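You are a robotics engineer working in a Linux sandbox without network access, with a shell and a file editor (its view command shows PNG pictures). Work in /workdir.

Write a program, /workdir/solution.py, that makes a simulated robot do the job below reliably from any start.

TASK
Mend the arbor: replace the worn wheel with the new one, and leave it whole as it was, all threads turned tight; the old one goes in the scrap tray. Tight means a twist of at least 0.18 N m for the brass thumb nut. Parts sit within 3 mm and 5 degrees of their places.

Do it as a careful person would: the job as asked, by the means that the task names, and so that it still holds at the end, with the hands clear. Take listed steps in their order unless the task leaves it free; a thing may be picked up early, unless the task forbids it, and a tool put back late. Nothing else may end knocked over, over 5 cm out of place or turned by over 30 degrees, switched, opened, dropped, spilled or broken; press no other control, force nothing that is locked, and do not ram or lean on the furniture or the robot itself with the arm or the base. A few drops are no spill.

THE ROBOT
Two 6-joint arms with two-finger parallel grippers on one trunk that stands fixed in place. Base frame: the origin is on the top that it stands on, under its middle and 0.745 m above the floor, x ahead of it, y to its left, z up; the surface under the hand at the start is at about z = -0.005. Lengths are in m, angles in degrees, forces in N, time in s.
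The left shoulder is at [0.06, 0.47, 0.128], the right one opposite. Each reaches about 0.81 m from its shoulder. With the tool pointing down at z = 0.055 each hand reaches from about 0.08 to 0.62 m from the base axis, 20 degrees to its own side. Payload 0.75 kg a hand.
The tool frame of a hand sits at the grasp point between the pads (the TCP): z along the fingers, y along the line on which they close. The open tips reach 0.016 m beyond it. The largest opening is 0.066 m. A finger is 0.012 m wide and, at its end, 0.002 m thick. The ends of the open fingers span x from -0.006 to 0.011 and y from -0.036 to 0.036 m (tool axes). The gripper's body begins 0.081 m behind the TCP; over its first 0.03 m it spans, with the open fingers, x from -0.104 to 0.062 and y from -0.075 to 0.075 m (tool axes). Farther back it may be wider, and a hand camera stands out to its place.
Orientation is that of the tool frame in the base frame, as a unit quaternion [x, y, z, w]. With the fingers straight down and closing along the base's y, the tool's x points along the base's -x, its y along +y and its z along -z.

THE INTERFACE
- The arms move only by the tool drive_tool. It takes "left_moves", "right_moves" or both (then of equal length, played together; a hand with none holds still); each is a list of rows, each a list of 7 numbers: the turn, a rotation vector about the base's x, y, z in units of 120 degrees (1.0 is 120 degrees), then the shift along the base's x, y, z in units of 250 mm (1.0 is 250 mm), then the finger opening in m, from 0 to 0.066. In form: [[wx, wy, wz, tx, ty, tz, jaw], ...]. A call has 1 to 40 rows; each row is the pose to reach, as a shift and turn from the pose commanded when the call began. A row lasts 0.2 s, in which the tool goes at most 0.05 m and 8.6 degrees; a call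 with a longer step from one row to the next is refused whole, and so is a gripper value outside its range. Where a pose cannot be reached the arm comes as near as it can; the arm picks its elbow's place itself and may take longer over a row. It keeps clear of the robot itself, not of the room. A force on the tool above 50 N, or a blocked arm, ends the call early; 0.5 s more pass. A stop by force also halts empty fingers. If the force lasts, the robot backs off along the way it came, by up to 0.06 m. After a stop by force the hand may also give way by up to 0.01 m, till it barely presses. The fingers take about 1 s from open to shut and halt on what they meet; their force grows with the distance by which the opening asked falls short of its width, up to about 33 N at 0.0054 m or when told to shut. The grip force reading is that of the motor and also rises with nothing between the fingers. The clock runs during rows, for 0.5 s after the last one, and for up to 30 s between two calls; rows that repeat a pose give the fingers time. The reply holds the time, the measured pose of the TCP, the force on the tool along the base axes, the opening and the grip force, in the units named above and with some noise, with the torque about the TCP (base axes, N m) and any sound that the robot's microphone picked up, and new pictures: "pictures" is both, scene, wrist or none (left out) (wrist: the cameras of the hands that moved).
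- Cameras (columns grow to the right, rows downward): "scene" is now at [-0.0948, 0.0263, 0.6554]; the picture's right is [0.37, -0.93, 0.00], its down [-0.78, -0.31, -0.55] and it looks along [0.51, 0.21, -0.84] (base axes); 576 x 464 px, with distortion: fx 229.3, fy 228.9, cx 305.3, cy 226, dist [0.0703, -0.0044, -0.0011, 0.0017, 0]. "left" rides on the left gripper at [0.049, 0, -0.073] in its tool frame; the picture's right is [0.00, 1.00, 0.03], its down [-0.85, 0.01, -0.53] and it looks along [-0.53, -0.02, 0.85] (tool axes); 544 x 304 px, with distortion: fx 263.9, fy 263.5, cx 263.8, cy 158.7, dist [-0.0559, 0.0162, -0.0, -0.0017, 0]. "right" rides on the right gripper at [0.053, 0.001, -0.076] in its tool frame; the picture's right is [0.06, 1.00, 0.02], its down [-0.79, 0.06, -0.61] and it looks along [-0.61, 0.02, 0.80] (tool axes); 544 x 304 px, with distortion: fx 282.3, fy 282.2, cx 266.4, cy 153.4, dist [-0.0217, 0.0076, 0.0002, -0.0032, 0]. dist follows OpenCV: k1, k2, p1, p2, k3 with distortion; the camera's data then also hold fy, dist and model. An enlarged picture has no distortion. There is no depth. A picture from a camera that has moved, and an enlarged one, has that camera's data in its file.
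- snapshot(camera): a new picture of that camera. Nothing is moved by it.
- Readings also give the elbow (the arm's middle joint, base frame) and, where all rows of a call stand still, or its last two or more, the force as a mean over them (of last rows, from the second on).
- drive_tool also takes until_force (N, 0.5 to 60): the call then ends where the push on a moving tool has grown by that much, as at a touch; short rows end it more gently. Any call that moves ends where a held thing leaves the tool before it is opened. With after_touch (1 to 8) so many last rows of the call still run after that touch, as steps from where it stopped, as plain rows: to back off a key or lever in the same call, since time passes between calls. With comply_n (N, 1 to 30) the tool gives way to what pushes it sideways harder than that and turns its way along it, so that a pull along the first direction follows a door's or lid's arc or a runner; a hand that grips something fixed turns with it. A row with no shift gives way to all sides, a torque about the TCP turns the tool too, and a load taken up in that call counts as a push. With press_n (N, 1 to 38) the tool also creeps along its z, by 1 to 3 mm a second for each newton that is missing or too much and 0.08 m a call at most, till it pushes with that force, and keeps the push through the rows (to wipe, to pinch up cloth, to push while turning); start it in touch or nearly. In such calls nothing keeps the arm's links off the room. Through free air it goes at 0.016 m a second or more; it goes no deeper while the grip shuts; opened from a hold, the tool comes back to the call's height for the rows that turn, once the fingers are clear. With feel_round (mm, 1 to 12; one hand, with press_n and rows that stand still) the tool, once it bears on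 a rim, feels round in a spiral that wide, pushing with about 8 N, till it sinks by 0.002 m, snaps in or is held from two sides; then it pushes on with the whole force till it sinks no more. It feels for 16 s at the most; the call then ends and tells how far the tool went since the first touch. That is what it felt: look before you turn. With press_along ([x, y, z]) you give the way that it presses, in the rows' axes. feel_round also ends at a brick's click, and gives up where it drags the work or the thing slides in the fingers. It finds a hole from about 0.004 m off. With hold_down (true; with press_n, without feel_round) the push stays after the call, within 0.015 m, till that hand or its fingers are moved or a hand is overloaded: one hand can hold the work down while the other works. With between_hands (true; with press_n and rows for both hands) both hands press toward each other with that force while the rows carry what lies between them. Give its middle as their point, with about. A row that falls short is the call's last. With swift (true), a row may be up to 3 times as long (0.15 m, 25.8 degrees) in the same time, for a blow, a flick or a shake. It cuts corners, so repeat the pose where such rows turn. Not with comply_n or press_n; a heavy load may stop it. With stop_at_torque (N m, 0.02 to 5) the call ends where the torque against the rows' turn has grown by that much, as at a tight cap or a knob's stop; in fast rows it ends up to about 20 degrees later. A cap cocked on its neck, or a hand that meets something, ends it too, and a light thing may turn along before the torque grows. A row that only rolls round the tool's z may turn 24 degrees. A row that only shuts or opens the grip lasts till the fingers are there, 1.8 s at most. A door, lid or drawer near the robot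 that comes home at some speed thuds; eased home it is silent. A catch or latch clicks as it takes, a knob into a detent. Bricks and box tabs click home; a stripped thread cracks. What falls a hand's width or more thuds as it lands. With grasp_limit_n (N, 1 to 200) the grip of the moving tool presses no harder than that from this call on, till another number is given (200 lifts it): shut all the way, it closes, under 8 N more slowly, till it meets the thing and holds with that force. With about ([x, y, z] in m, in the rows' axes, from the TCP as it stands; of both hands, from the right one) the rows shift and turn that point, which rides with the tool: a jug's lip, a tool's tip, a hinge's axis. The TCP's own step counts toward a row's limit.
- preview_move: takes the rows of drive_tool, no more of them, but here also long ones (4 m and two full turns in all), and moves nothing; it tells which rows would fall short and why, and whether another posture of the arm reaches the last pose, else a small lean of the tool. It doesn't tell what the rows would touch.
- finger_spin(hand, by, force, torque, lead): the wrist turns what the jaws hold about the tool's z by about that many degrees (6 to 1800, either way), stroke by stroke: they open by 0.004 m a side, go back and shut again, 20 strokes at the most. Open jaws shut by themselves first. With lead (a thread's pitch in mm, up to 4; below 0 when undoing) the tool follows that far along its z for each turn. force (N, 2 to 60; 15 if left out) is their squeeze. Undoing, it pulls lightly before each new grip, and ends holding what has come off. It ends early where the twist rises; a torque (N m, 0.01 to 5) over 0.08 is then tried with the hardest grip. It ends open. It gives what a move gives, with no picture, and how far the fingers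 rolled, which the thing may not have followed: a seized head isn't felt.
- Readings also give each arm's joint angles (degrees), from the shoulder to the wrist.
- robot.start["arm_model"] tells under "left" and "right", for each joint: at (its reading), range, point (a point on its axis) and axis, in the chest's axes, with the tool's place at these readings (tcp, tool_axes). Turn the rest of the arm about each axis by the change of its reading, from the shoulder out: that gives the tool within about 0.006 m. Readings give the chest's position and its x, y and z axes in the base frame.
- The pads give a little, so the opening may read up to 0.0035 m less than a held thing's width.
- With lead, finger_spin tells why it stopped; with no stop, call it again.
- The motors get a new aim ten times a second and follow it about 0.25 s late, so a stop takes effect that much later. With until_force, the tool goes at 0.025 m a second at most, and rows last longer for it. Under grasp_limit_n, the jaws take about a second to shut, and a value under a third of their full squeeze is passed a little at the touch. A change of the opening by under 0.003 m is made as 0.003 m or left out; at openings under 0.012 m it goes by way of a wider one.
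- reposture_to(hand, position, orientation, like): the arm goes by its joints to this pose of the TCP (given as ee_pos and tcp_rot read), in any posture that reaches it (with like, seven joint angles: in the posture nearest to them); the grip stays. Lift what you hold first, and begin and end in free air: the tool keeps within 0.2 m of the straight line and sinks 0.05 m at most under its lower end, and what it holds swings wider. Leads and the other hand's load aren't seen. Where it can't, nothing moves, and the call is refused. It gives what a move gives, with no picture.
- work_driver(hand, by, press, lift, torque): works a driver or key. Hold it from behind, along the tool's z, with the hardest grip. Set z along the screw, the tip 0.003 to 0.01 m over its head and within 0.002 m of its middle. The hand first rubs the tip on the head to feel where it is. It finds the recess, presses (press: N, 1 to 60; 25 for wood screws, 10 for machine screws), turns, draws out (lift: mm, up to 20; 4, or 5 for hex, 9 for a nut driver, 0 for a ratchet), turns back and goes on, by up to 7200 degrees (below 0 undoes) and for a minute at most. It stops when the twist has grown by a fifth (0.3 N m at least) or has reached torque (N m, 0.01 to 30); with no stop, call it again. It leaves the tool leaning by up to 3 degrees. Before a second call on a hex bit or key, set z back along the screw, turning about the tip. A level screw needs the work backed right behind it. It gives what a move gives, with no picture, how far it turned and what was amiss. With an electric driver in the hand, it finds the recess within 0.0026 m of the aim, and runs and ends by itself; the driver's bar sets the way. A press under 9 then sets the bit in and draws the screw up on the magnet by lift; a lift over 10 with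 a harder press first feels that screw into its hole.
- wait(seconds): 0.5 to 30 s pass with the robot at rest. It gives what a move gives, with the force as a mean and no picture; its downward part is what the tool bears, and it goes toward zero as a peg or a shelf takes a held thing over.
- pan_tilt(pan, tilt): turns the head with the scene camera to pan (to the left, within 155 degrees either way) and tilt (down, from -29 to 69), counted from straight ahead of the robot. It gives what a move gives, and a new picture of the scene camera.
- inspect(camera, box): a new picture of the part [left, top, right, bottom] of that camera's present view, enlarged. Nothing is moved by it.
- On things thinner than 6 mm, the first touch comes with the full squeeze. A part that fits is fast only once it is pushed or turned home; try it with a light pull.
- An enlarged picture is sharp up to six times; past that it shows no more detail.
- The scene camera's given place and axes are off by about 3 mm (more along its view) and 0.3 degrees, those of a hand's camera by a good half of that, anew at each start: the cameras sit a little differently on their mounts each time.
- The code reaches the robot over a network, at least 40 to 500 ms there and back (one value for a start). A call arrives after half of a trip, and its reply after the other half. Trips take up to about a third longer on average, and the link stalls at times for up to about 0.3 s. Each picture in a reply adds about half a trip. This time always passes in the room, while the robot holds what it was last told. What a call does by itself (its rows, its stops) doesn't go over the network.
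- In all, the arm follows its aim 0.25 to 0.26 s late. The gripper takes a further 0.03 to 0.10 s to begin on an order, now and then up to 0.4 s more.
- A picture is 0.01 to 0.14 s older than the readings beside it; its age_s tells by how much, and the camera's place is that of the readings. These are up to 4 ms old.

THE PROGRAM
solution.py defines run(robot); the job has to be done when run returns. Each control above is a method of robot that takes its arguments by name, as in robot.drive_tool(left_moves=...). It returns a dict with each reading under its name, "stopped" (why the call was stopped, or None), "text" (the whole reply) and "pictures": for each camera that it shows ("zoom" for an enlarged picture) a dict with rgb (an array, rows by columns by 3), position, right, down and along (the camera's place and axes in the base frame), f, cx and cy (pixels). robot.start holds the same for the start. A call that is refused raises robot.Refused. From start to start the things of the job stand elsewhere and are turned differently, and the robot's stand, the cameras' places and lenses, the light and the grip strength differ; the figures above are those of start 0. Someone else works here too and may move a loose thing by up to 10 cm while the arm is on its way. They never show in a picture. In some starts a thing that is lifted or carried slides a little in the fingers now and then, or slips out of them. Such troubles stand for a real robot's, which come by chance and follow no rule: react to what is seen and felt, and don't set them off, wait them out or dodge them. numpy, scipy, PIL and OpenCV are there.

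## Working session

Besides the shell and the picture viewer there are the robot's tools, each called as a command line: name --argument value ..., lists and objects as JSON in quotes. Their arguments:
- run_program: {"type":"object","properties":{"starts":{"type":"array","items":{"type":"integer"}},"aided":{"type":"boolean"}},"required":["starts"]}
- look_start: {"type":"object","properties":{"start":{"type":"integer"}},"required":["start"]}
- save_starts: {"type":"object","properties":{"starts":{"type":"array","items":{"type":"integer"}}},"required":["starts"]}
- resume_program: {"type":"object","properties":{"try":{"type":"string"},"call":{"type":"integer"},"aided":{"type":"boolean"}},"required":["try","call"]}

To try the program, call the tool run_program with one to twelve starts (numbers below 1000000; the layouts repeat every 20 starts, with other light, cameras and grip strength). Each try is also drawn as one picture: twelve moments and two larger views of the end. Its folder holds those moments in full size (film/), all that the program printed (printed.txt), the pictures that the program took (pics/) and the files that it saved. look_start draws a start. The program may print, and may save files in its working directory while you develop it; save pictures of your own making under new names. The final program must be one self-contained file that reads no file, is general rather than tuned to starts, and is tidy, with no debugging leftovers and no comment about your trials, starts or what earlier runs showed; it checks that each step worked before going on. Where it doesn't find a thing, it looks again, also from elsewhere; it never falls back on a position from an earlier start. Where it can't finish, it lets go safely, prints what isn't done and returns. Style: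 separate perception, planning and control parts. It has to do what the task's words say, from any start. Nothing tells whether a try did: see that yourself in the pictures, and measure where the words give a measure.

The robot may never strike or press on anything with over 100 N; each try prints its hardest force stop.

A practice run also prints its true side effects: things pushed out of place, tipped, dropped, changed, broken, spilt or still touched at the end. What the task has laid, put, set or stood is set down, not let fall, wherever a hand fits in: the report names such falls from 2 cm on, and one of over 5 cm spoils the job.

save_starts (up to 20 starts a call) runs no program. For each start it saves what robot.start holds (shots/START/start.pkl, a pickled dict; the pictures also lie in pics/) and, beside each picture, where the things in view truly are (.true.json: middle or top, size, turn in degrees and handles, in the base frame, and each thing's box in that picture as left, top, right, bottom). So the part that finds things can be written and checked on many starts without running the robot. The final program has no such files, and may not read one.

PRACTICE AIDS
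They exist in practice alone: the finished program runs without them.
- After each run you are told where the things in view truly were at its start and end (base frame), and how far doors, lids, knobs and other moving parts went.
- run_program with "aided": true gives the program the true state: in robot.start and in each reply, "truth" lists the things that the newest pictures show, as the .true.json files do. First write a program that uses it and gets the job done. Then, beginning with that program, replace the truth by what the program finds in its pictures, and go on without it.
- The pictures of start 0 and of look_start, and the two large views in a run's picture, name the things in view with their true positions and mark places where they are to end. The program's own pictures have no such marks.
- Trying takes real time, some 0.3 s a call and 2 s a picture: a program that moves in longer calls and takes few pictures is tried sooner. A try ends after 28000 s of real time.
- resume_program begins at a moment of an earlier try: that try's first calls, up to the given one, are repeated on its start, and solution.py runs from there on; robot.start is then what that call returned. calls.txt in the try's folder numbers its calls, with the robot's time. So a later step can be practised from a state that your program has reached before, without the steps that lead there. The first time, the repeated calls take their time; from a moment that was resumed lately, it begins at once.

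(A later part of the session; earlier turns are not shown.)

run_program --starts '[116,117,118,119,120,121]' --aided true

```text
start 116: the program ran to its end; ended at 1160 s after 721 calls; force stops 0; side effects: arbor nut on the floor; picture: runs/026_start116/film.png
truly, at the start (base frame, m): new wheel middle [0.184, 0.153, 0.009], turned 93.0 degrees; felt wheel middle [0.279, 0.147, 0.087], turned -83.0 degrees; clamping flange middle [0.279, 0.147, 0.101], turned -83.0 degrees; brass thumb nut middle [0.279, 0.147, 0.117], turned 45.0 degrees; worn wheel middle [0.279, 0.147, 0.068], turned -83.0 degrees; scrap tray top [0.323, 0.315, 0.003], turned 95.0 degrees; gear shifter middle [0.398, -0.448, 0.006], turned -40.0 degrees; blue bar end middle [0.238, -0.351, 0.01], turned -71.0 degrees; arbor shaft middle [0.279, 0.147, 0.065], turned -83.0 degrees; brass bell middle [0.476, -0.419, 0.018], turned -93.0 degrees; scrap tray middle [0.323, 0.315, 0.013], turned -85.0 degrees; lock ring middle [0.341, -0.307, 0.004], turned -96.0 degrees; arbor leaflet middle [0.569, 0.307, 0.134], turned -77.0 degrees; lock ring middle [0.408, -0.233, 0.004], turned -114.0 degrees; brake lever middle [0.468, -0.183, 0.049], turned -121.0 degrees
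truly, at the end (base frame, m): new wheel middle [0.184, 0.153, 0.009], turned 93.0 degrees; felt wheel middle [0.28, 0.147, 0.087], turned -83.0 degrees; clamping flange middle [0.28, 0.147, 0.101], turned -82.0 degrees; brass thumb nut middle [-0.798, -0.725, -0.724], turned 175.0 degrees; worn wheel middle [0.28, 0.147, 0.068], turned -83.0 degrees; scrap tray top [0.323, 0.315, 0.003], turned 95.0 degrees; scrap tray middle [0.323, 0.315, 0.013], turned -85.0 degrees; gear shifter middle [0.398, -0.448, 0.006], turned -40.0 degrees; arbor shaft middle [0.28, 0.147, 0.065], turned -83.0 degrees; blue bar end middle [0.238, -0.351, 0.01], turned -71.0 degrees; brass bell middle [0.476, -0.419, 0.018], turned -93.0 degrees; lock ring middle [0.341, -0.307, 0.004], turned -96.0 degrees; arbor leaflet middle [0.569, 0.307, 0.134], turned -77.0 degrees; lock ring middle [0.408, -0.233, 0.004], turned -114.0 degrees; brake lever middle [0.468, -0.183, 0.049], turned -121.0 degrees
find the things
calibrate the arm
take off the thumb nut
   DROP thumb nut
  dropped; trying again
  the thumb nut is not to be found; trying again
  the thumb nut is not to be found; trying again
  the thumb nut is not to be found; trying again
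  the thumb nut is not to be found; trying again
  the thumb nut is not to be found; trying again
  the thumb nut is not to be found; trying again
  the thumb nut is not to be found; trying again
  the thumb nut is not to be found; trying again
Stopped: the thumb nut is not to be found. Not done: take off the thumb nut; take off the flange; take off the felt wheel; put the worn wheel in the scrap tray; fit the new wheel; fit the felt wheel; fit the flange; fit the thumb nut; tighten the thumb nut; take the hand clear.

start 117: the program ran to its end; ended at 1414 s after 1142 calls; force stops 0; side effects: arbor worn was dropped, not set down; arbor nut was dropped, not set down; picture: runs/026_start117/film.png
truly, at the start (base frame, m): new wheel middle [0.168, 0.16, 0.008], turned -45.0 degrees; felt wheel middle [0.272, 0.102, 0.078], turned -88.0 degrees; clamping flange middle [0.272, 0.102, 0.091], turned -88.0 degrees; brass thumb nut middle [0.272, 0.102, 0.105], turned -31.0 degrees; worn wheel middle [0.272, 0.102, 0.061], turned -88.0 degrees; scrap tray top [0.314, 0.283, 0.003], turned 116.0 degrees; scrap tray middle [0.314, 0.283, 0.012], turned -64.0 degrees; gear shifter middle [0.311, -0.435, 0.006], turned -96.0 degrees; brass bell middle [0.383, -0.404, 0.018], turned -137.0 degrees; lock ring middle [0.303, -0.349, 0.004], turned -68.0 degrees; blue bar end middle [0.225, -0.333, 0.011], turned -110.0 degrees; arbor leaflet middle [0.56, 0.297, 0.128], turned -92.0 degrees; brake lever middle [0.427, -0.326, 0.051], turned -73.0 degrees; vee block middle [0.184, 0.619, 0.018], turned -88.0 degrees; spacer pillar middle [0.122, 0.622, 0.026], turned -91.0 degrees; lock ring middle [0.345, -0.244, 0.004], turned -101.0 degrees
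truly, at the end (base frame, m): new wheel middle [0.272, 0.102, 0.061], turned 63.0 degrees; felt wheel middle [0.273, 0.102, 0.078], turned 161.0 degrees; clamping flange middle [0.272, 0.102, 0.091], turned -64.0 degrees; brass thumb nut middle [0.272, 0.102, 0.103], turned -96.0 degrees; worn wheel middle [0.316, 0.283, 0.011], turned 29.0 degrees; scrap tray top [0.315, 0.282, 0.003], turned 117.0 degrees; gear shifter middle [0.311, -0.435, 0.006], turned -96.0 degrees; brass bell middle [0.383, -0.404, 0.018], turned -137.0 degrees; scrap tray middle [0.315, 0.282, 0.012], turned -63.0 degrees; lock ring middle [0.303, -0.349, 0.004], turned -68.0 degrees; blue bar end middle [0.225, -0.333, 0.011], turned -110.0 degrees; brake lever middle [0.427, -0.326, 0.051], turned -73.0 degrees; arbor shaft middle [0.272, 0.102, 0.058], turned -90.0 degrees; lock ring middle [0.345, -0.244, 0.004], turned -101.0 degrees; arbor leaflet middle [0.56, 0.297, 0.128], turned -92.0 degrees; vee block middle [0.184, 0.619, 0.018], turned -88.0 degrees
find the things
calibrate the arm
take off the thumb nut
take off the flange
   DROP flange
  dropped; trying again
take off the felt wheel
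   DROP felt wheel
  dropped; trying again
  the hand has met something; trying again
   DROP felt wheel
  dropped; trying again
put the worn wheel in the scrap tray
   DROP worn wheel
  dropped; trying again
fit the new wheel
   DROP new wheel
  dropped; trying again
fit the felt wheel
fit the flange
   DROP flange
  dropped; trying again
fit the thumb nut
  stopped in row 5 (left hand): the held thing left the tool; the commanded pose is now the measured one; trying again
   DROP thumb nut
  dropped; trying again
   DROP thumb nut
  dropped; trying again
   DROP thumb nut
  dropped; trying again
   DROP thumb nut
  dropped; trying again
tighten the thumb nut
  with a twist of 0.40 N m
take the hand clear
The arbor is mended.

start 118: the program ran to its end; ended at 974 s after 785 calls; force stops 0; side effects: arbor nut was dropped, not set down; picture: runs/026_start118/film.png
truly, at the start (base frame, m): new wheel middle [0.305, 0.209, -0.001], turned 73.0 degrees; felt wheel middle [0.269, 0.073, 0.073], turned -90.0 degrees; clamping flange middle [0.269, 0.073, 0.087], turned -90.0 degrees; brass thumb nut middle [0.269, 0.073, 0.102], turned 159.0 degrees; worn wheel middle [0.269, 0.073, 0.056], turned -90.0 degrees; scrap tray top [0.132, 0.177, -0.006], turned -1.0 degrees; lock ring middle [0.3, -0.438, -0.005], turned -104.0 degrees; gear shifter middle [0.291, -0.547, -0.003], turned -91.0 degrees; brass bell middle [0.418, -0.526, 0.009], turned -121.0 degrees; brake lever middle [0.417, -0.359, 0.04], turned -86.0 degrees; scrap tray middle [0.132, 0.177, 0.003], turned 179.0 degrees; blue bar end middle [0.178, -0.348, 0.001], turned -45.0 degrees; lock ring middle [0.281, -0.299, -0.005], turned -143.0 degrees; handlebar leaflet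 middle [0.585, -0.35, 0.128], turned -90.0 degrees; arbor leaflet middle [0.6, 0.146, 0.128], turned -91.0 degrees; vee block middle [0.203, 0.593, 0.009], turned -90.0 degrees
truly, at the end (base frame, m): new wheel middle [0.27, 0.073, 0.056], turned -67.0 degrees; felt wheel middle [0.269, 0.073, 0.073], turned -149.0 degrees; clamping flange middle [0.27, 0.073, 0.087], turned 160.0 degrees; brass thumb nut middle [0.265, 0.283, 0.006], turned 0.0 degrees; worn wheel middle [0.134, 0.174, 0.003], turned -78.0 degrees; scrap tray top [0.132, 0.177, -0.006], turned -1.0 degrees; lock ring middle [0.3, -0.438, -0.005], turned -104.0 degrees; gear shifter middle [0.291, -0.547, -0.003], turned -91.0 degrees; brass bell middle [0.418, -0.526, 0.009], turned -121.0 degrees; brake lever middle [0.417, -0.359, 0.04], turned -86.0 degrees; blue bar end middle [0.178, -0.348, 0.001], turned -45.0 degrees; lock ring middle [0.281, -0.299, -0.005], turned -143.0 degrees; scrap tray middle [0.132, 0.177, 0.003], turned 179.0 degrees; handlebar leaflet middle [0.585, -0.35, 0.128], turned -90.0 degrees; arbor shaft middle [0.27, 0.073, 0.053], turned -90.0 degrees
find the things
calibrate the arm
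take off the thumb nut
take off the flange
   DROP flange
  dropped; trying again
   DROP flange
  dropped; trying again
take off the felt wheel
   DROP felt wheel
  dropped; trying again
put the worn wheel in the scrap tray
fit the new wheel
   DROP new wheel
  dropped; trying again
fit the felt wheel
fit the flange
fit the thumb nut
   DROP thumb nut
  dropped; trying again
  a place is out of the arm's reach; trying again
   DROP thumb nut
  dropped; trying again
  the hand has met something; trying again
  stopped in row 3 (left hand): the arm was blocked (hand on something outside); the commanded pose is now the measured one; trying again
  the fingers have not got the thumb nut; trying again
  stopped in row 18 (left hand): the arm was blocked (hand on something outside); the commanded pose is now the measured one; trying again
   DROP thumb nut
  dropped; trying again
   DROP thumb nut
  dropped; trying again
Stopped: the thumb nut is not to be found. Not done: fit the thumb nut; tighten the thumb nut; take the hand clear.

start 119: the program ran to its end; ended at 1471 s after 932 calls; force stops 0; side effects: none; picture: runs/026_start119/film.png
truly, at the start (base frame, m): new wheel middle [0.316, 0.203, 0.001], turned 8.0 degrees; felt wheel middle [0.307, 0.105, 0.076], turned -102.0 degrees; clamping flange middle [0.307, 0.105, 0.089], turned -102.0 degrees; brass thumb nut middle [0.307, 0.105, 0.103], turned 108.0 degrees; worn wheel middle [0.307, 0.105, 0.058], turned -102.0 degrees; scrap tray top [0.459, 0.129, -0.004], turned 89.0 degrees; arbor shaft middle [0.307, 0.105, 0.055], turned -102.0 degrees; brass bell middle [0.367, -0.448, 0.013], turned -147.0 degrees; scrap tray middle [0.459, 0.129, 0.005], turned -91.0 degrees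; lock ring middle [0.253, -0.384, -0.002], turned -62.0 degrees; gear shifter middle [0.192, -0.438, 0.0], turned -103.0 degrees; brake lever middle [0.38, -0.312, 0.048], turned -65.0 degrees; handlebar leaflet middle [0.531, -0.372, 0.12], turned -102.0 degrees; lock ring middle [0.25, -0.258, -0.002], turned -108.0 degrees; blue bar end middle [0.131, -0.297, 0.005], turned -98.0 degrees; vee block middle [0.377, 0.62, 0.009], turned -78.0 degrees
truly, at the end (base frame, m): new wheel middle [0.307, 0.105, 0.058], turned 44.0 degrees; felt wheel middle [0.307, 0.105, 0.076], turned -26.0 degrees; clamping flange middle [0.306, 0.105, 0.089], turned -81.0 degrees; brass thumb nut middle [0.307, 0.105, 0.102], turned 18.0 degrees; worn wheel middle [0.462, 0.126, 0.005], turned -177.0 degrees; scrap tray top [0.459, 0.129, -0.004], turned 89.0 degrees; brass bell middle [0.367, -0.448, 0.013], turned -147.0 degrees; lock ring middle [0.253, -0.384, -0.002], turned -62.0 degrees; gear shifter middle [0.192, -0.438, 0.0], turned -103.0 degrees; brake lever middle [0.38, -0.312, 0.048], turned -65.0 degrees; handlebar leaflet middle [0.531, -0.372, 0.12], turned -102.0 degrees; arbor shaft middle [0.307, 0.105, 0.055], turned -104.0 degrees; lock ring middle [0.25, -0.258, -0.002], turned -108.0 degrees; blue bar end middle [0.131, -0.297, 0.005], turned -98.0 degrees; spacer pillar middle [0.313, 0.644, 0.016], turned -62.0 degrees; vee block middle [0.377, 0.62, 0.009], turned -78.0 degrees
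find the things
calibrate the arm
take off the thumb nut
take off the flange
   DROP flange
  dropped; trying again
take off the felt wheel
put the worn wheel in the scrap tray
   DROP worn wheel
  dropped; trying again
fit the new wheel
   DROP new wheel
  dropped; trying again
fit the felt wheel
   DROP felt wheel
  dropped; trying again
   DROP felt wheel
  dropped; trying again
fit the flange
fit the thumb nut
   DROP thumb nut
  dropped; trying again
tighten the thumb nut
  with a twist of 0.38 N m
take the hand clear
The arbor is mended.

start 120: the program ran to its end; ended at 746 s after 667 calls; force stops 0; side effects: arbor felt is still touched; picture: runs/026_start120/film.png
truly, at the start (base frame, m): new wheel middle [0.067, 0.313, 0.005], turned 158.0 degrees; felt wheel middle [0.136, 0.094, 0.086], turned -77.0 degrees; clamping flange middle [0.136, 0.094, 0.1], turned -77.0 degrees; brass thumb nut middle [0.136, 0.094, 0.114], turned -77.0 degrees; worn wheel middle [0.136, 0.094, 0.066], turned -77.0 degrees; scrap tray top [0.184, 0.226, -0.001], turned 88.0 degrees; arbor leaflet middle [0.402, 0.28, 0.127], turned -77.0 degrees; gear shifter middle [0.289, -0.437, 0.002], turned -77.0 degrees; brass bell middle [0.401, -0.42, 0.015], turned -56.0 degrees; lock ring middle [0.322, -0.341, 0.0], turned -80.0 degrees; brake lever middle [0.385, -0.27, 0.049], turned -110.0 degrees; scrap tray middle [0.184, 0.226, 0.009], turned -92.0 degrees; lock ring middle [0.25, -0.243, 0.0], turned -68.0 degrees; handlebar leaflet middle [0.54, -0.244, 0.127], turned -77.0 degrees
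truly, at the end (base frame, m): new wheel middle [0.067, 0.313, 0.005], turned 158.0 degrees; felt wheel middle [0.017, 0.101, 0.039], turned -130.0 degrees; brass thumb nut middle [-0.063, 0.214, 0.004], turned 105.0 degrees; worn wheel middle [0.136, 0.094, 0.066], turned -77.0 degrees; scrap tray top [0.184, 0.226, -0.001], turned 88.0 degrees; arbor shaft middle [0.135, 0.094, 0.063], turned -77.0 degrees; scrap tray middle [0.184, 0.226, 0.009], turned -92.0 degrees; end plug middle [0.171, -0.058, 0.007], turned 89.0 degrees; rubber grip middle [0.294, -0.033, 0.044], turned -82.0 degrees; gear shifter middle [0.289, -0.437, 0.002], turned -77.0 degrees; brass bell middle [0.401, -0.42, 0.015], turned -56.0 degrees; blue bar end middle [0.195, -0.406, 0.007], turned -50.0 degrees; lock ring middle [0.322, -0.341, 0.0], turned -80.0 degrees; brake lever middle [0.385, -0.27, 0.049], turned -110.0 degrees; lock ring middle [0.25, -0.243, 0.0], turned -68.0 degrees; handlebar leaflet middle [0.54, -0.244, 0.127], turned -77.0 degrees
find the things
calibrate the arm
take off the thumb nut
   DROP thumb nut
  dropped; trying again
take off the flange
   DROP flange
  dropped; trying again
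   DROP flange
  dropped; trying again
  the fingers have not got the flange; trying again
take off the felt wheel
   DROP felt wheel
  dropped; trying again
  the fingers have not got the felt wheel; trying again
  the fingers have not got the felt wheel; trying again
  the fingers have not got the felt wheel; trying again
  the fingers have not got the felt wheel; trying again
  the fingers have not got the felt wheel; trying again
   DROP felt wheel
  dropped; trying again
  a move was refused (row 1 steps farther than a row can; nothing moved); trying again
  a move was refused (row 1 steps farther than a row can; nothing moved); trying again
  a move was refused (row 1 steps farther than a row can; nothing moved); trying again
  a move was refused (row 1 steps farther than a row can; nothing moved); trying again
  a move was refused (row 1 steps farther than a row can; nothing moved); trying again
  a move was refused (row 1 steps farther than a row can; nothing moved); trying again
  a move was refused (row 1 steps farther than a row can; nothing moved); trying again
  a move was refused (row 1 steps farther than a row can; nothing moved); trying again
  a move was refused (row 1 steps farther than a row can; nothing moved); trying again
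  a move was refused (row 1 steps farther than a row can; nothing moved); trying again
  a move was refused (row 1 steps farther than a row can; nothing moved); trying again
Stopped: a move was refused (row 1 steps farther than a row can; nothing moved). Not done: take off the felt wheel; put the worn wheel in the scrap tray; fit the new wheel; fit the felt wheel; fit the flange; fit the thumb nut; tighten the thumb nut; take the hand clear.

start 121: the program ran to its end; ended at 892 s after 684 calls; force stops 0; side effects: none; picture: runs/026_start121/film.png
truly, at the start (base frame, m): new wheel middle [0.115, 0.278, 0.007], turned 16.0 degrees; felt wheel middle [0.244, 0.149, 0.08], turned -86.0 degrees; clamping flange middle [0.244, 0.149, 0.093], turned -86.0 degrees; brass thumb nut middle [0.244, 0.149, 0.109], turned -90.0 degrees; worn wheel middle [0.244, 0.149, 0.063], turned -86.0 degrees; scrap tray top [0.305, 0.254, 0.002], turned 86.0 degrees; arbor leaflet middle [0.545, 0.285, 0.128], turned -84.0 degrees; scrap tray middle [0.305, 0.254, 0.011], turned -94.0 degrees; gear shifter middle [0.32, -0.414, 0.006], turned -89.0 degrees; brass bell middle [0.427, -0.399, 0.019], turned -143.0 degrees; blue bar end middle [0.235, -0.329, 0.011], turned -110.0 degrees; lock ring middle [0.328, -0.315, 0.004], turned -45.0 degrees; brake lever middle [0.409, -0.199, 0.053], turned -52.0 degrees; lock ring middle [0.333, -0.188, 0.004], turned -97.0 degrees; vee block middle [0.184, 0.713, 0.016], turned -98.0 degrees; vee block middle [0.102, 0.662, 0.016], turned -81.0 degrees
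truly, at the end (base frame, m): new wheel middle [0.244, 0.149, 0.063], turned -6.0 degrees; felt wheel middle [0.244, 0.149, 0.08], turned -95.0 degrees; clamping flange middle [0.244, 0.15, 0.093], turned -101.0 degrees; brass thumb nut middle [0.244, 0.15, 0.106], turned -51.0 degrees; worn wheel middle [0.306, 0.253, 0.011], turned -76.0 degrees; scrap tray top [0.305, 0.254, 0.002], turned 86.0 degrees; gear shifter middle [0.32, -0.414, 0.006], turned -89.0 degrees; scrap tray middle [0.305, 0.254, 0.011], turned -94.0 degrees; arbor shaft middle [0.244, 0.15, 0.06], turned -86.0 degrees; brass bell middle [0.427, -0.399, 0.019], turned -143.0 degrees; blue bar end middle [0.235, -0.329, 0.011], turned -110.0 degrees; lock ring middle [0.328, -0.315, 0.004], turned -45.0 degrees; arbor leaflet middle [0.545, 0.285, 0.128], turned -84.0 degrees; brake lever middle [0.409, -0.199, 0.053], turned -52.0 degrees; lock ring middle [0.333, -0.188, 0.004], turned -97.0 degrees; handlebar leaflet middle [0.594, -0.245, 0.128], turned -86.0 degrees
find the things
calibrate the arm
take off the thumb nut
take off the flange
   DROP flange
  dropped; trying again
take off the felt wheel
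   DROP felt wheel
  dropped; trying again
put the worn wheel in the scrap tray
fit the new wheel
   DROP new wheel
  dropped; trying again
fit the felt wheel
   DROP felt wheel
  dropped; trying again
fit the flange
fit the thumb nut
tighten the thumb nut
  with a twist of 0.41 N m
take the hand clear
The arbor is mended.
```

```bash
cd /workdir && n=$(grep -n "PRINT fit the thumb" runs/026_start118/log.txt | cut -d: -f1); sed -n "$n,\$p" runs/026_start118/log.txt | grep -E "SEE|PLAN|DISCOVER|\] DROP|PRINT|STOP" | sed -e 's/\[(\[.*)\]//' -e 's/(\[0.*) lean/lean/' -e 's/array//' | cut -c1-150 | head -120
```

```text
[496] PRINT fit the thumb nut
[498]    PLAN [167.1  13.6  11.3] yaw -120 pitch -0 gaps [ 37.  75.  25.  93. 112.  62.  51.  48.  58.  76.  75.  69.]
[502]    SEE thumb nut rel/s [-101.   -58.7  -82.3] local [-9.7 -3.7 50.9] [-0.4  0.5] sup 0.94 lean 0
[507]    SEE thumb nut rel/s [-100.8  -58.6  -82.5] local [ 2.5  0.8 33.8] [-0.1  0.5] sup 0.85 lean 0
[513]    SEE thumb nut rel/s [-100.6  -58.9  -64.5] local [2.  0.  9.5] [ 0.2 -0.3] sup 0.88 lean 0
[514] DROP thumb nut [230.6  45.4 159.1]
[514] PRINT    DROP thumb nut
[516] PRINT   dropped; trying again
[523]    PLAN [182.2  70.7 159.3] yaw -40 pitch -0 gaps [131. 131. 120. 131. 131. 210.  51.  58.  94.  75.  77.  94.]
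[525]    DISCOVER 112 thumb nut [220.5  38.5   9.3] (([219.5,  38.6,   0.9]), 0, 0.95) 
[526]    DISCOVER 113 thumb nut [219.5  38.6   0.9] (([219.3,  39. ,   1.6]), 0, 0.99) 
[526]    PLAN [213.1  34.2   7.6] yaw -142 pitch -38 gaps [ 51.  41.  18.  67. 101.  88.   7.  14.  35.   9.  16.  37.]
[529]    SEE thumb nut rel/s [-49.2 -35.1 -83. ] local [-9.1  0.6 42.7] [35.3 -0.6] sup 0.99 lean 0
[533]    PLAN [213.4  33.7   6.7] yaw -138 pitch -38 gaps [ 50.  46.  18.  67. 101.  88.   5.  12.  33.  10.  17.  38.]
[537]    SEE thumb nut rel/s [-48.7 -35.2 -83.2] local [-13.7  -0.2  49.7] [35.  -0.1] sup 0.96 lean 0
[542]    SEE thumb nut rel/s [-49.1 -35.3 -83.2] local [-13.3  -0.3  27.3] [35.1  0.2] sup 1.00 lean 0
[547]    SEE thumb nut rel/s [-51.1 -31.4 -69.8] local [3.5 0.  8.2] [35.6  0.1] sup 1.00 lean 1
[548]    PLAN [336.9 174.8   5.7] yaw 60 pitch -38 gaps [ 89.  94.  74. 123. 157. 122.  59.  66.  87.  63.  70.  91.]
[549] PRINT   a place is out of the arm's reach; trying again
[550]    PLAN [149.1  50.2   5.7] yaw -120 pitch -38 gaps [ 50.  50.  59. 104. 134. 103.  40.  44.  53.  40.  45.  56.]
[553]    SEE thumb nut rel/s [-118.6  -17.3  -37.7] local [ 3.5 -0.   8.2] [35.6  0.2] sup 1.00 lean 1
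[569]    SEE thumb nut rel/s [-116.8  -16.2  -83.3] local [-17.9   2.3  30.5] [36.2 -0.1] sup 1.00 lean 0
[573]    PLAN [151.7  55.3   9.9] yaw -117 pitch -0 gaps [20. 74. 45. 74. 98. 62. 42. 38. 45. 44. 41. 37.]
[577]    SEE thumb nut rel/s [-116.5  -15.   -82.5] local [-9.9 -0.9 49.2] [-0.3  0.1] sup 0.95 lean 0
[579]    SEE thumb nut rel/s [-116.4  -14.8  -82.4] local [ 2.2  0.4 32.7] [-0.4 -0.3] sup 0.87 lean 0
[584]    SEE thumb nut rel/s [-118.1  -12.1  -64.5] local [ 2.6 -0.   8.4] [ 0.3 -0.2] sup 0.84 lean 0
[585] DROP thumb nut [221.   62.1 159.4]
[585] PRINT    DROP thumb nut
[587] PRINT   dropped; trying again
[594]    PLAN [199.1 110.1 159.3] yaw -80 pitch -0 gaps [131. 131. 120. 131. 131. 210.  50.  50.  94.  70.  75.  94.]
[596]    DISCOVER 135 thumb nut [207.8  60.9   9.3] (([206.8,  61.5,   1.6]), 1, 0.96) 
[597]    DISCOVER 136 thumb nut [206.8  61.5   1.6] (([206.6,  62. ,   2. ]), 1, 0.99) 
[597]    PLAN [201.9  59.1  10.1] yaw -148 pitch -19 gaps [27. 47.  2. 61. 84. 52.  2. 11. 36. 20. 23. 28.]
[600]    SEE thumb nut rel/s [-62.  -11.6 -82.7] local [-12.6  -2.4  48. ] [20.   0.4] sup 1.00 lean 1
[604]    PLAN [199.   60.2   7. ] yaw -166 pitch -38 gaps [51. 30. 21. 45. 56. 85.  9. 16. 37. 11. 19. 12.]
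[608]    SEE thumb nut rel/s [-62.8 -11.  -83.3] local [-12.6  -2.   49.4] [35.3  0.3] sup 0.96 lean 0
[610]    SEE thumb nut rel/s [-63.3 -10.8 -83.3] local [-11.7  -0.6  28.2] [35.6  0.5] sup 1.00 lean 0
[611] PRINT   the hand has met something; trying again
[614]   d 3 t 730.9 [222.1  63.5 138.8] F [-0.7, -1.8, 0.3] M [0.06, -0.01, 0.06] w 0.0515 0.0 J6 0.8 STOP stopped in row 3 (left hand): the arm was b
[614] PRINT   stopped in row 3 (left hand): the arm was blocked (hand on something outside); the commanded pose is now the measured one; trying again
[618]    PLAN [197.7  61.3   6.4] yaw -169 pitch -38 gaps [50. 30. 22. 40. 50. 85. 11. 18. 39. 12. 19. 12.]
[622]    SEE thumb nut rel/s [-63.  -11.1 -82.9] local [-13.3   0.9  49.3] [35.4 -0.2] sup 0.97 lean 0
[629]    SEE thumb nut rel/s [-63.3 -10.7 -83.2] local [-13.5  -0.4  28.3] [35.6  0.3] sup 1.00 lean 0
[639] PRINT   the fingers have not got the thumb nut; trying again
[643]    PLAN [197.5  62.1   6.5] yaw -174 pitch -38 gaps [50. 30. 22. 32. 39. 85. 13. 20. 41.  9. 17. 12.]
[647]    SEE thumb nut rel/s [-63.1 -10.8 -83.4] local [-13.2  -2.1  48.6] [35.5  0.6] sup 0.97 lean 0
[649]    SEE thumb nut rel/s [-63.4 -10.6 -83. ] local [-11.7   0.7  27.7] [35.6  0.3] sup 1.00 lean 0
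[660]    SEE thumb nut rel/s [-63.5  -8.1 -83.1] local [ 3.3 -0.   5.9] [35.8  0. ] sup 1.00 lean 1
[661]    PLAN [322.  181.8   4.1] yaw 50 pitch -38 gaps [ 92.  82.  73. 120. 154. 119.  66.  73.  94.  53.  60.  80.]
[663]   d 28 t 789.7 [203.5  88.2  57.8] F [0.3, -0.7, -0.6] M [-0.01, -0.07, 0.09] w 0.0308 32.8 J6 -13.7 STOP stopped in row 18 (left hand): the arm
[663] PRINT   stopped in row 18 (left hand): the arm was blocked (hand on something outside); the commanded pose is now the measured one; trying again
[664]    PLAN [270.2 189.    4.1] yaw -0 pitch -38 gaps [82. 23. 58. 62. 85. 76. 63. 71. 90. 37. 31. 30.]
[668]    SEE thumb nut rel/s [ -3.8 119.  -40. ] local [ 3.3 -0.   5.9] [36. -0.] sup 1.00 lean 1
[683]    SEE thumb nut rel/s [ -5.  117.1 -82.3] local [-19.1  -1.1  31.5] [36.3  0. ] sup 1.00 lean 0
[687]    PLAN [264.1 186.4  11. ] yaw -48 pitch -0 gaps [75. 26. 64. 27. 18. 62. 80. 76. 72. 48. 41. 38.]
[691]    SEE thumb nut rel/s [ -6.1 117.5 -81. ] local [-12.2  -1.7  47.2] [ 0.1 -0.6] sup 0.93 lean 1
[696]    SEE thumb nut rel/s [ -6.  117.7 -81.4] local [ 1.9 -0.4 33.7] [ 0.2 -0.5] sup 0.86 lean 1
[702]    SEE thumb nut rel/s [ -6.5 117.8 -61.5] local [ 3.5 -0.  10.6] [-0.1 -0.2] sup 0.82 lean 0
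[703] DROP thumb nut [268.2 141.7 159. ]
[703] PRINT    DROP thumb nut
[705] PRINT   dropped; trying again
[712]    PLAN [239.4 207.  159.3] yaw -60 pitch -0 gaps [131. 131. 142. 131. 131. 210. 118. 113. 115. 103.  97. 105.]
[714]    DISCOVER 168 thumb nut [264.4 163.7   9.3] (([264.9, 164.3,   1.3]), 0, 0.9) 
[715]    DISCOVER 169 thumb nut [264.9 164.3   1.3] (([264.9, 164.4,   3.1]), 0, 0.98) 
[715]    PLAN [266.7 166.2  12.6] yaw 44 pitch -0 gaps [64. 11. 17. 65. 97. 63. 52. 48. 40. 20. 17. 27.]
[718]    SEE thumb nut rel/s [ -3.3  94.4 -81.5] local [-14.2   3.4  50.4] [ 0.2 -0.1] sup 0.99 lean 0
[722]    PLAN [266.  167.6  11.7] yaw 43 pitch -0 gaps [66. 10. 19. 66. 96. 63. 51. 47. 39. 22. 18. 28.]
[726]    SEE thumb nut rel/s [ -3.4  94.  -81.9] local [-10.4   1.1  49.1] [-0.2 -0.2] sup 0.99 lean 0
[728]    SEE thumb nut rel/s [ -3.5  94.2 -81.7] local [ 2.2 -0.  33.1] [-0.2 -0.1] sup 0.98 lean 0
[734]    SEE thumb nut rel/s [ -3.7  94.5 -60.9] local [2.3 0.  9.3] [0.2 0.4] sup 0.95 lean 0
[735] DROP thumb nut [269.3 120.4 159.6]
[735] PRINT    DROP thumb nut
[737] PRINT   dropped; trying again
[757]    PLAN [244.9 152.5 159.3] yaw -60 pitch -0 gaps [131. 131. 120. 131. 131. 210.  64.  68.  94.  61.  66.  94.]
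[759]    DISCOVER 191 thumb nut [269.9 109.2   9.3] None 
[759]    PLAN [269.9 164.3 159.3] yaw -60 pitch -0 gaps [131. 131. 120. 131. 131. 210.  78.  77.  94.  61.  66.  94.]
[761]    DISCOVER 192 thumb nut [294.9 121.    9.3] None 
[761]    PLAN [214.9 164.3 159.3] yaw -60 pitch -0 gaps [131. 131. 125. 131. 131. 210.  80.  77.  94.  80.  77.  94.]
[763]    DISCOVER 193 thumb nut [239.9 121.    9.3] None 
[763]    PLAN [242.4 116.7 269.6] yaw -60 pitch -0 gaps [241. 241. 230. 241. 241. 320. 144. 160. 204. 144. 160. 204.]
[765]    DISCOVER 194 thumb nut [267.4  73.4 119.6] None 
[765]    PLAN [331.1 122.6 159.3] yaw -100 pitch -0 gaps [131. 131. 120. 131. 131. 210.  70.  77.  94.  50.  53.  94.]
[767]    DISCOVER 195 thumb nut [322.4  73.4   9.3] None 
[767]    PLAN [187.4 116.7 159.3] yaw -60 pitch -0 gaps [131. 131. 120. 131. 131. 210.  61.  66.  94.  78.  77.  94.]
[769]    DISCOVER 196 thumb nut [212.4  73.4   9.3] None 
[769]    PLAN [341.9  42.9 159.3] yaw -160 pitch -0 gaps [131. 131. 120. 131. 131. 210.  70.  77.  94.  50.  53.  94.]
[771]    DISCOVER 197 thumb nut [294.9  25.8   9.3] None 
[771]    PLAN [192.9  42.9 159.3] yaw -20 pitch -0 gaps [131. 131. 120. 131. 131. 210.  50.  53.  94.  70.  76.  94.]
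[773]    DISCOVER 198 thumb nut [239.9  25.8   9.3] None 
[773]    PLAN [121.  216.  159.3] yaw 0 pitch -0 gaps [173. 133. 191. 141. 131. 210. 126. 142. 186. 126. 142. 133.]
[775]    DISCOVER 199 thumb nut [171.  216.    9.3] None 
[775]    PLAN [107.2 220.4 159.3] yaw -60 pitch -0 gaps [152. 170. 212. 143. 131. 210. 126. 142. 162. 126. 142. 185.]
[777]    DISCOVER 200 thumb nut [132.2 177.1   9.3] None 
[777]    PLAN [107.  220.3 159.3] yaw -60 pitch -0 gaps [152. 170. 212. 143. 131. 210. 126. 142. 162. 126. 142. 185.]
[779]    DISCOVER 201 thumb nut [132.  177.    9.3] None 
[779]    PLAN [289.  328.3 159.3] yaw -120 pitch -0 gaps [175. 213. 212. 161. 147. 210. 145. 142. 186. 130. 142. 186.]
[781]    DISCOVER 202 thumb nut [264.  285.    9.3] (([263.6, 285.8,   5.7]), 90, 0.7) 
[782]    DISCOVER 203 thumb nut [263.6 285.8   5.7] None 
[785] PRINT Stopped: the thumb nut is not to be found. Not done: fit the thumb nut; tighten the thumb nut; take the hand clear.
```

```bash
cd /workdir && grep -E "^\[(60[89]|61[0-5]|63[0-9]|65[0-9]|66[0-4])\]" runs/026_start118/log.txt | grep -v -E "goal|fit " | cut -c1-200; ls runs/026_start118/film
```

```text
[608]    SEE thumb nut rel/s [-62.8 -11.  -83.3] local [-12.6  -2.   49.4] [35.3  0.3] sup 0.96 ([0.209, 0.06, -0.002], 0, -112.0) lean 0
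[609]   d 6 t 722.4 [202.5  62.6  29.2] F [-0.4, -0.7, 1.5] M [0.07, 0.04, 0.04] w 0.0519 0.1 J6 -57.4 
[610]    SEE thumb nut rel/s [-63.3 -10.8 -83.3] local [-11.7  -0.6  28.2] [35.6  0.5] sup 1.00 ([0.209, 0.06, -0.002], 0, -112.0) lean 0
[611]   d 6 t 724.4 [203.6  59.7  20.3] F [-0.6, 11.5, 22.2] M [-1.05, 3.31, -1.54] w 0.0519 0.0 J6 -56.7 
[611] PRINT   the hand has met something; trying again
[612]   d 7 t 725.1 [203.8  61.2  21.6] F [0.3, 8.5, 15.6] M [-0.89, 2.5, -0.96] w 0.0519 0.0 J6 -56.7  left hand out of reach, approached as far as the arm can: row 1 (row 1: the arm would meet the r
[613]   d 19 t 729.5 [223.6  65.1 137.2] F [-9.8, -14.9, -2.4] M [-0.02, 0.15, -0.2] w 0.0495 0.2 J6 -1.9 
[614]   d 3 t 730.9 [222.1  63.5 138.8] F [-0.7, -1.8, 0.3] M [0.06, -0.01, 0.06] w 0.0515 0.0 J6 0.8 STOP stopped in row 3 (left hand): the arm was blocked (hand on something outside); the command st
[614] PRINT   stopped in row 3 (left hand): the arm was blocked (hand on something outside); the commanded pose is now the measured one; trying again
[615]   d 2 t 731.9 [223.7  65.8 157.5] F [-0.7, 0.5, -3.1] M [-0.06, 0.02, -0.05] w 0.0519 0.0 J6 1.0  stops so far: 1
[630]   d 7 t 748.6 [203.8  64.2  23.4] F [-0.5, 1.4, 3.9] M [-0.04, 0.38, -0.08] w 0.0519 0.0 J6 -58.1  left hand out of reach, approached as far as the arm can: row 4 (row 4: the arm would meet the 
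[631]   d 5 t 749.4 [203.8  64.2  23.3] F [0.4, 1.7, 4.0] M [-0.04, 0.36, -0.1] w 0.0519 0.1 J6 -58.1  left hand out of reach, approached as far as the arm can: row 1 (row 1: the arm would meet the ro
[632]   d 5 t 750.2 [203.8  64.2  23.3] F [0.4, 1.4, 3.4] M [-0.05, 0.4, -0.09] w 0.0519 0.0 J6 -58.1  left hand out of reach, approached as far as the arm can: row 1 (row 1: the arm would meet the ro
[633]   d 5 t 751.0 [203.8  64.2  23.3] F [1.2, 2.0, 4.2] M [-0.06, 0.39, -0.07] w 0.0519 0.0 J6 -58.1  left hand out of reach, approached as far as the arm can: row 1 (row 1: the arm would meet the r
[634]   d 5 t 751.7 [203.8  64.2  23.3] F [0.3, 0.7, 4.1] M [-0.05, 0.37, -0.09] w 0.0519 0.0 J6 -58.1  left hand out of reach, approached as far as the arm can: row 1 (row 1: the arm would meet the r
[635]   d 5 t 752.5 [203.8  64.2  23.3] F [-0.6, 1.6, 4.9] M [-0.03, 0.4, -0.06] w 0.0519 0.0 J6 -58.1  left hand out of reach, approached as far as the arm can: row 1 (row 1: the arm would meet the r
[636]   d 5 t 753.3 [203.8  64.2  23.3] F [-0.1, 0.6, 3.9] M [-0.05, 0.39, -0.05] w 0.0519 0.1 J6 -58.1  left hand out of reach, approached as far as the arm can: row 1 (row 1: the arm would meet the 
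[637]   d 5 t 754.0 [203.8  64.2  23.3] F [0.5, 0.6, 4.6] M [-0.03, 0.39, -0.07] w 0.0519 0.1 J6 -58.1  left hand out of reach, approached as far as the arm can: row 1 (row 1: the arm would meet the r
[638]   d 2 grasp_limit_n=40 t 755.6 [203.8  64.2  23.3] F [-0.5, 1.8, 3.4] M [-0.16, 0.31, -0.13] w 0.0 25.8 J6 -58.1  stops so far: 1
[639]   d 2 t 757.0 [203.8  64.2  23.3] F [0.1, 1.7, 3.1] M [-0.1, 0.28, -0.11] w 0.014 0.1 J6 -58.1  stops so far: 1
[639] PRINT   the fingers have not got the thumb nut; trying again
[650]   d 6 t 775.7 [204.4  67.9   3.9] F [-0.1, 0.8, 1.8] M [0.11, 0.02, 0.01] w 0.0519 0.1 J6 -58.2  stops so far: 1
[651]   d 2 t 776.7 [204.1  67.8   2.8] F [-1.0, 4.8, 2.1] M [0.05, 0.0, 0.02] w 0.0519 0.1 J6 -57.7  left hand out of reach, approached as far as the arm can: row 2 (row 2: the arm would meet the rob
[652]   d 2 t 777.4 [204.1  67.8   2.8] F [0.1, 3.4, 0.3] M [0.02, 0.09, -0.03] w 0.0519 0.0 J6 -57.7  left hand out of reach, approached as far as the arm can: row 1 (row 1: the arm would meet the ro
[653]   d 2 t 778.4 [204.1  67.8   2.8] F [-0.2, 3.5, 0.7] M [0.05, 0.07, 0.01] w 0.0519 0.1 J6 -57.7  left hand out of reach, approached as far as the arm can: row 2 (row 2: the arm would meet the ro
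[654]   d 2 t 779.4 [204.1  67.8   2.8] F [-0.5, 3.5, 0.8] M [0.02, 0.0, -0.01] w 0.0519 0.0 J6 -57.7  left hand out of reach, approached as far as the arm can: row 2 (row 2: the arm would meet the ro
[655]   d 2 t 780.3 [204.1  67.8   2.8] F [-0.3, 3.7, 1.5] M [0.03, 0.05, -0.03] w 0.0519 0.1 J6 -57.7  left hand out of reach, approached as far as the arm can: row 2 (row 2: the arm would meet the r
[656]   d 2 t 781.3 [204.1  67.8   2.8] F [-0.8, 4.2, 1.1] M [0.01, 0.06, 0.02] w 0.0519 0.0 J6 -57.7  left hand out of reach, approached as far as the arm can: row 2 (row 2: the arm would meet the ro
[657]   d 2 t 782.3 [204.1  67.8   2.8] F [-0.3, 4.6, 1.0] M [0.05, 0.05, 0.0] w 0.0519 0.1 J6 -57.7  left hand out of reach, approached as far as the arm can: row 2 (row 2: the arm would meet the rob
[658]   d 2 grasp_limit_n=40 t 783.6 [204.5  66.9   2.7] F [-0.4, 1.4, 1.0] M [0.1, 0.0, 0.02] w 0.0308 32.8 J6 -57.7  stops so far: 1
[659]   d 5 t 784.4 [204.5  66.9   2.7] F [-0.3, 2.1, 0.8] M [0.08, 0.03, 0.03] w 0.0308 33.2 J6 -57.7  left hand out of reach, approached as far as the arm can: row 1 (row 1: the arm would meet the r
[660]    SEE thumb nut rel/s [-63.5  -8.1 -83.1] local [ 3.3 -0.   5.9] [35.8  0. ] sup 1.00 ([0.209, 0.062, -0.002], 0, -112.0) lean 1
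[661]    PLAN [322.  181.8   4.1] yaw 50 pitch -38 gaps [ 92.  82.  73. 120. 154. 119.  66.  73.  94.  53.  60.  80.]
[662]   d 8 t 785.5 [204.5  66.9   2.7] F [-0.3, 0.6, -0.7] M [-0.02, 0.04, -0.01] w 0.0308 32.6 J6 -57.7  left hand out of reach, approached as far as the arm can: row 1 (row 1: the arm would meet th
[663]   d 28 t 789.7 [203.5  88.2  57.8] F [0.3, -0.7, -0.6] M [-0.01, -0.07, 0.09] w 0.0308 32.8 J6 -13.7 STOP stopped in row 18 (left hand): the arm was blocked (hand on something outside); the comm
[663] PRINT   stopped in row 18 (left hand): the arm was blocked (hand on something outside); the commanded pose is now the measured one; trying again
[664]    PLAN [270.2 189.    4.1] yaw -0 pitch -38 gaps [82. 23. 58. 62. 85. 76. 63. 71. 90. 37. 31. 30.]
00_0s.png
01_59s.png
02_161s.png
03_246s.png
04_354s.png
05_425s.png
06_603s.png
07_693s.png
08_790s.png
09_844s.png
10_897s.png
11_974s.png
```

View /workdir/runs/026_start118/film.png

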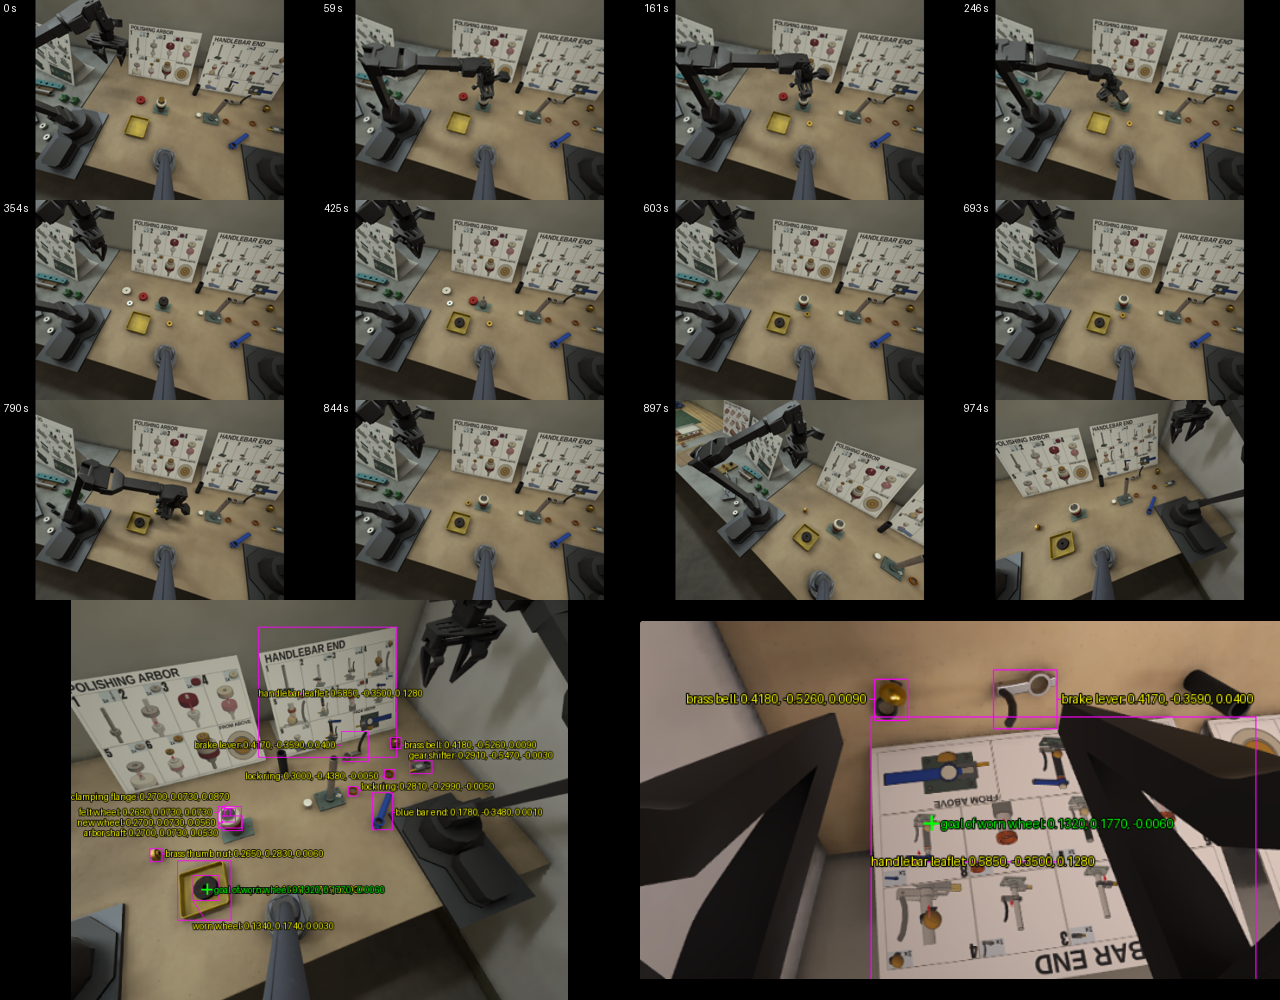

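```bash
cd /workdir; grep -h -o "left hand out of reach.*" runs/026_*/log.txt | sed 's/row [0-9]*/row/g' | cut -c1-170 | sort | uniq -c; sed -n 1,200p runs/026_start118/calls.txt | sed -n 1,3p | cut -c1-300; grep -c "out of reach, app" runs/02[0-6]_*/log.txt | grep -v ":0"
```

```text
      1 left hand out of reach, approached as far as the arm can: row (row: the arm would meet the robot's body; short by 0.001 m and 5.0 degrees)
      1 left hand out of reach, approached as far as the arm can: row (row: the arm would meet the robot's body; short by 0.001 m and 6.0 degrees)
      5 left hand out of reach, approached as far as the arm can: row (row: the arm would meet the robot's body; short by 0.003 m and 0.0 degrees) stops so far: 1
    112 left hand out of reach, approached as far as the arm can: row (row: the arm would meet the robot's body; short by 0.004 m and 0.0 degrees)
      4 left hand out of reach, approached as far as the arm can: row (row: the arm would meet the robot's body; short by 0.004 m and 0.0 degrees) stops so far: 1
     16 left hand out of reach, approached as far as the arm can: row (row: the arm would meet the robot's body; short by 0.004 m and 1.0 degrees)
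      2 left hand out of reach, approached as far as the arm can: row (row: the arm would meet the robot's body; short by 0.004 m and 1.0 degrees) stops so far: 1
     16 left hand out of reach, approached as far as the arm can: row (row: the arm would meet the robot's body; short by 0.004 m and 2.0 degrees)
      2 left hand out of reach, approached as far as the arm can: row (row: the arm would meet the robot's body; short by 0.005 m and 0.0 degrees)
      1 left hand out of reach, approached as far as the arm can: row (row: the arm would meet the robot's body; short by 0.005 m and 0.0 degrees) stops so far: 1
      3 left hand out of reach, approached as far as the arm can: row (row: the arm would meet the robot's body; short by 0.005 m and 1.0 degrees) stops so far: 1
      6 left hand out of reach, approached as far as the arm can: row (row: the arm would meet the robot's body; short by 0.006 m and 0.0 degrees)
      1 left hand out of reach, approached as far as the arm can: row (row: the arm would meet the robot's body; short by 0.008 m and 4.0 degrees) heard: thud
      2 left hand out of reach, approached as far as the arm can: row (row: the arm would meet the robot's body; short by 0.009 m and 0.0 degrees)
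      1 left hand out of reach, approached as far as the arm can: row (row: the arm would meet the robot's body; short by 0.009 m and 1.0 degrees) stops so far: 1
      1 left hand out of reach, approached as far as the arm can: row (row: the arm would meet the robot's body; short by 0.013 m and 1.0 degrees)
      1 left hand out of reach, approached as far as the arm can: row (row: the arm would meet the robot's body; short by 0.015 m and 0.0 degrees)
      1 left hand out of reach, approached as far as the arm can: row (row: the arm would meet the robot's body; short by 0.017 m and 0.0 degrees) stops so far: 1
      1 left hand out of reach, approached as far as the arm can: row (row: the arm would meet the robot's body; short by 0.019 m and 1.0 degrees)
      2 left hand out of reach, approached as far as the arm can: row (row: the arm would meet the robot's body; short by 0.02 m and 0.0 degrees)
      1 left hand out of reach, approached as far as the arm can: row (row: the arm would meet the robot's body; short by 0.022 m and 6.0 degrees)
      1 left hand out of reach, approached as far as the arm can: row (row: the arm would meet the robot's body; short by 0.023 m and 1.0 degrees)
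      1 left hand out of reach, approached as far as the arm can: row (row: the arm would meet the robot's body; short by 0.024 m and 1.0 degrees)
      1 left hand out of reach, approached as far as the arm can: row (row: the arm would meet the robot's body; short by 0.025 m and 2.0 degrees)
      1 left hand out of reach, approached as far as the arm can: row (row: the arm would meet the robot's body; short by 0.027 m and 1.0 degrees)
      1 left hand out of reach, approached as far as the arm can: row (row: the arm would meet the robot's body; short by 0.029 m and 1.0 degrees)
1 2.0 s drive_tool
2 2.9 s drive_tool
3 4.0 s pan_tilt
runs/026_start118/log.txt:18
runs/026_start120/log.txt:167
```

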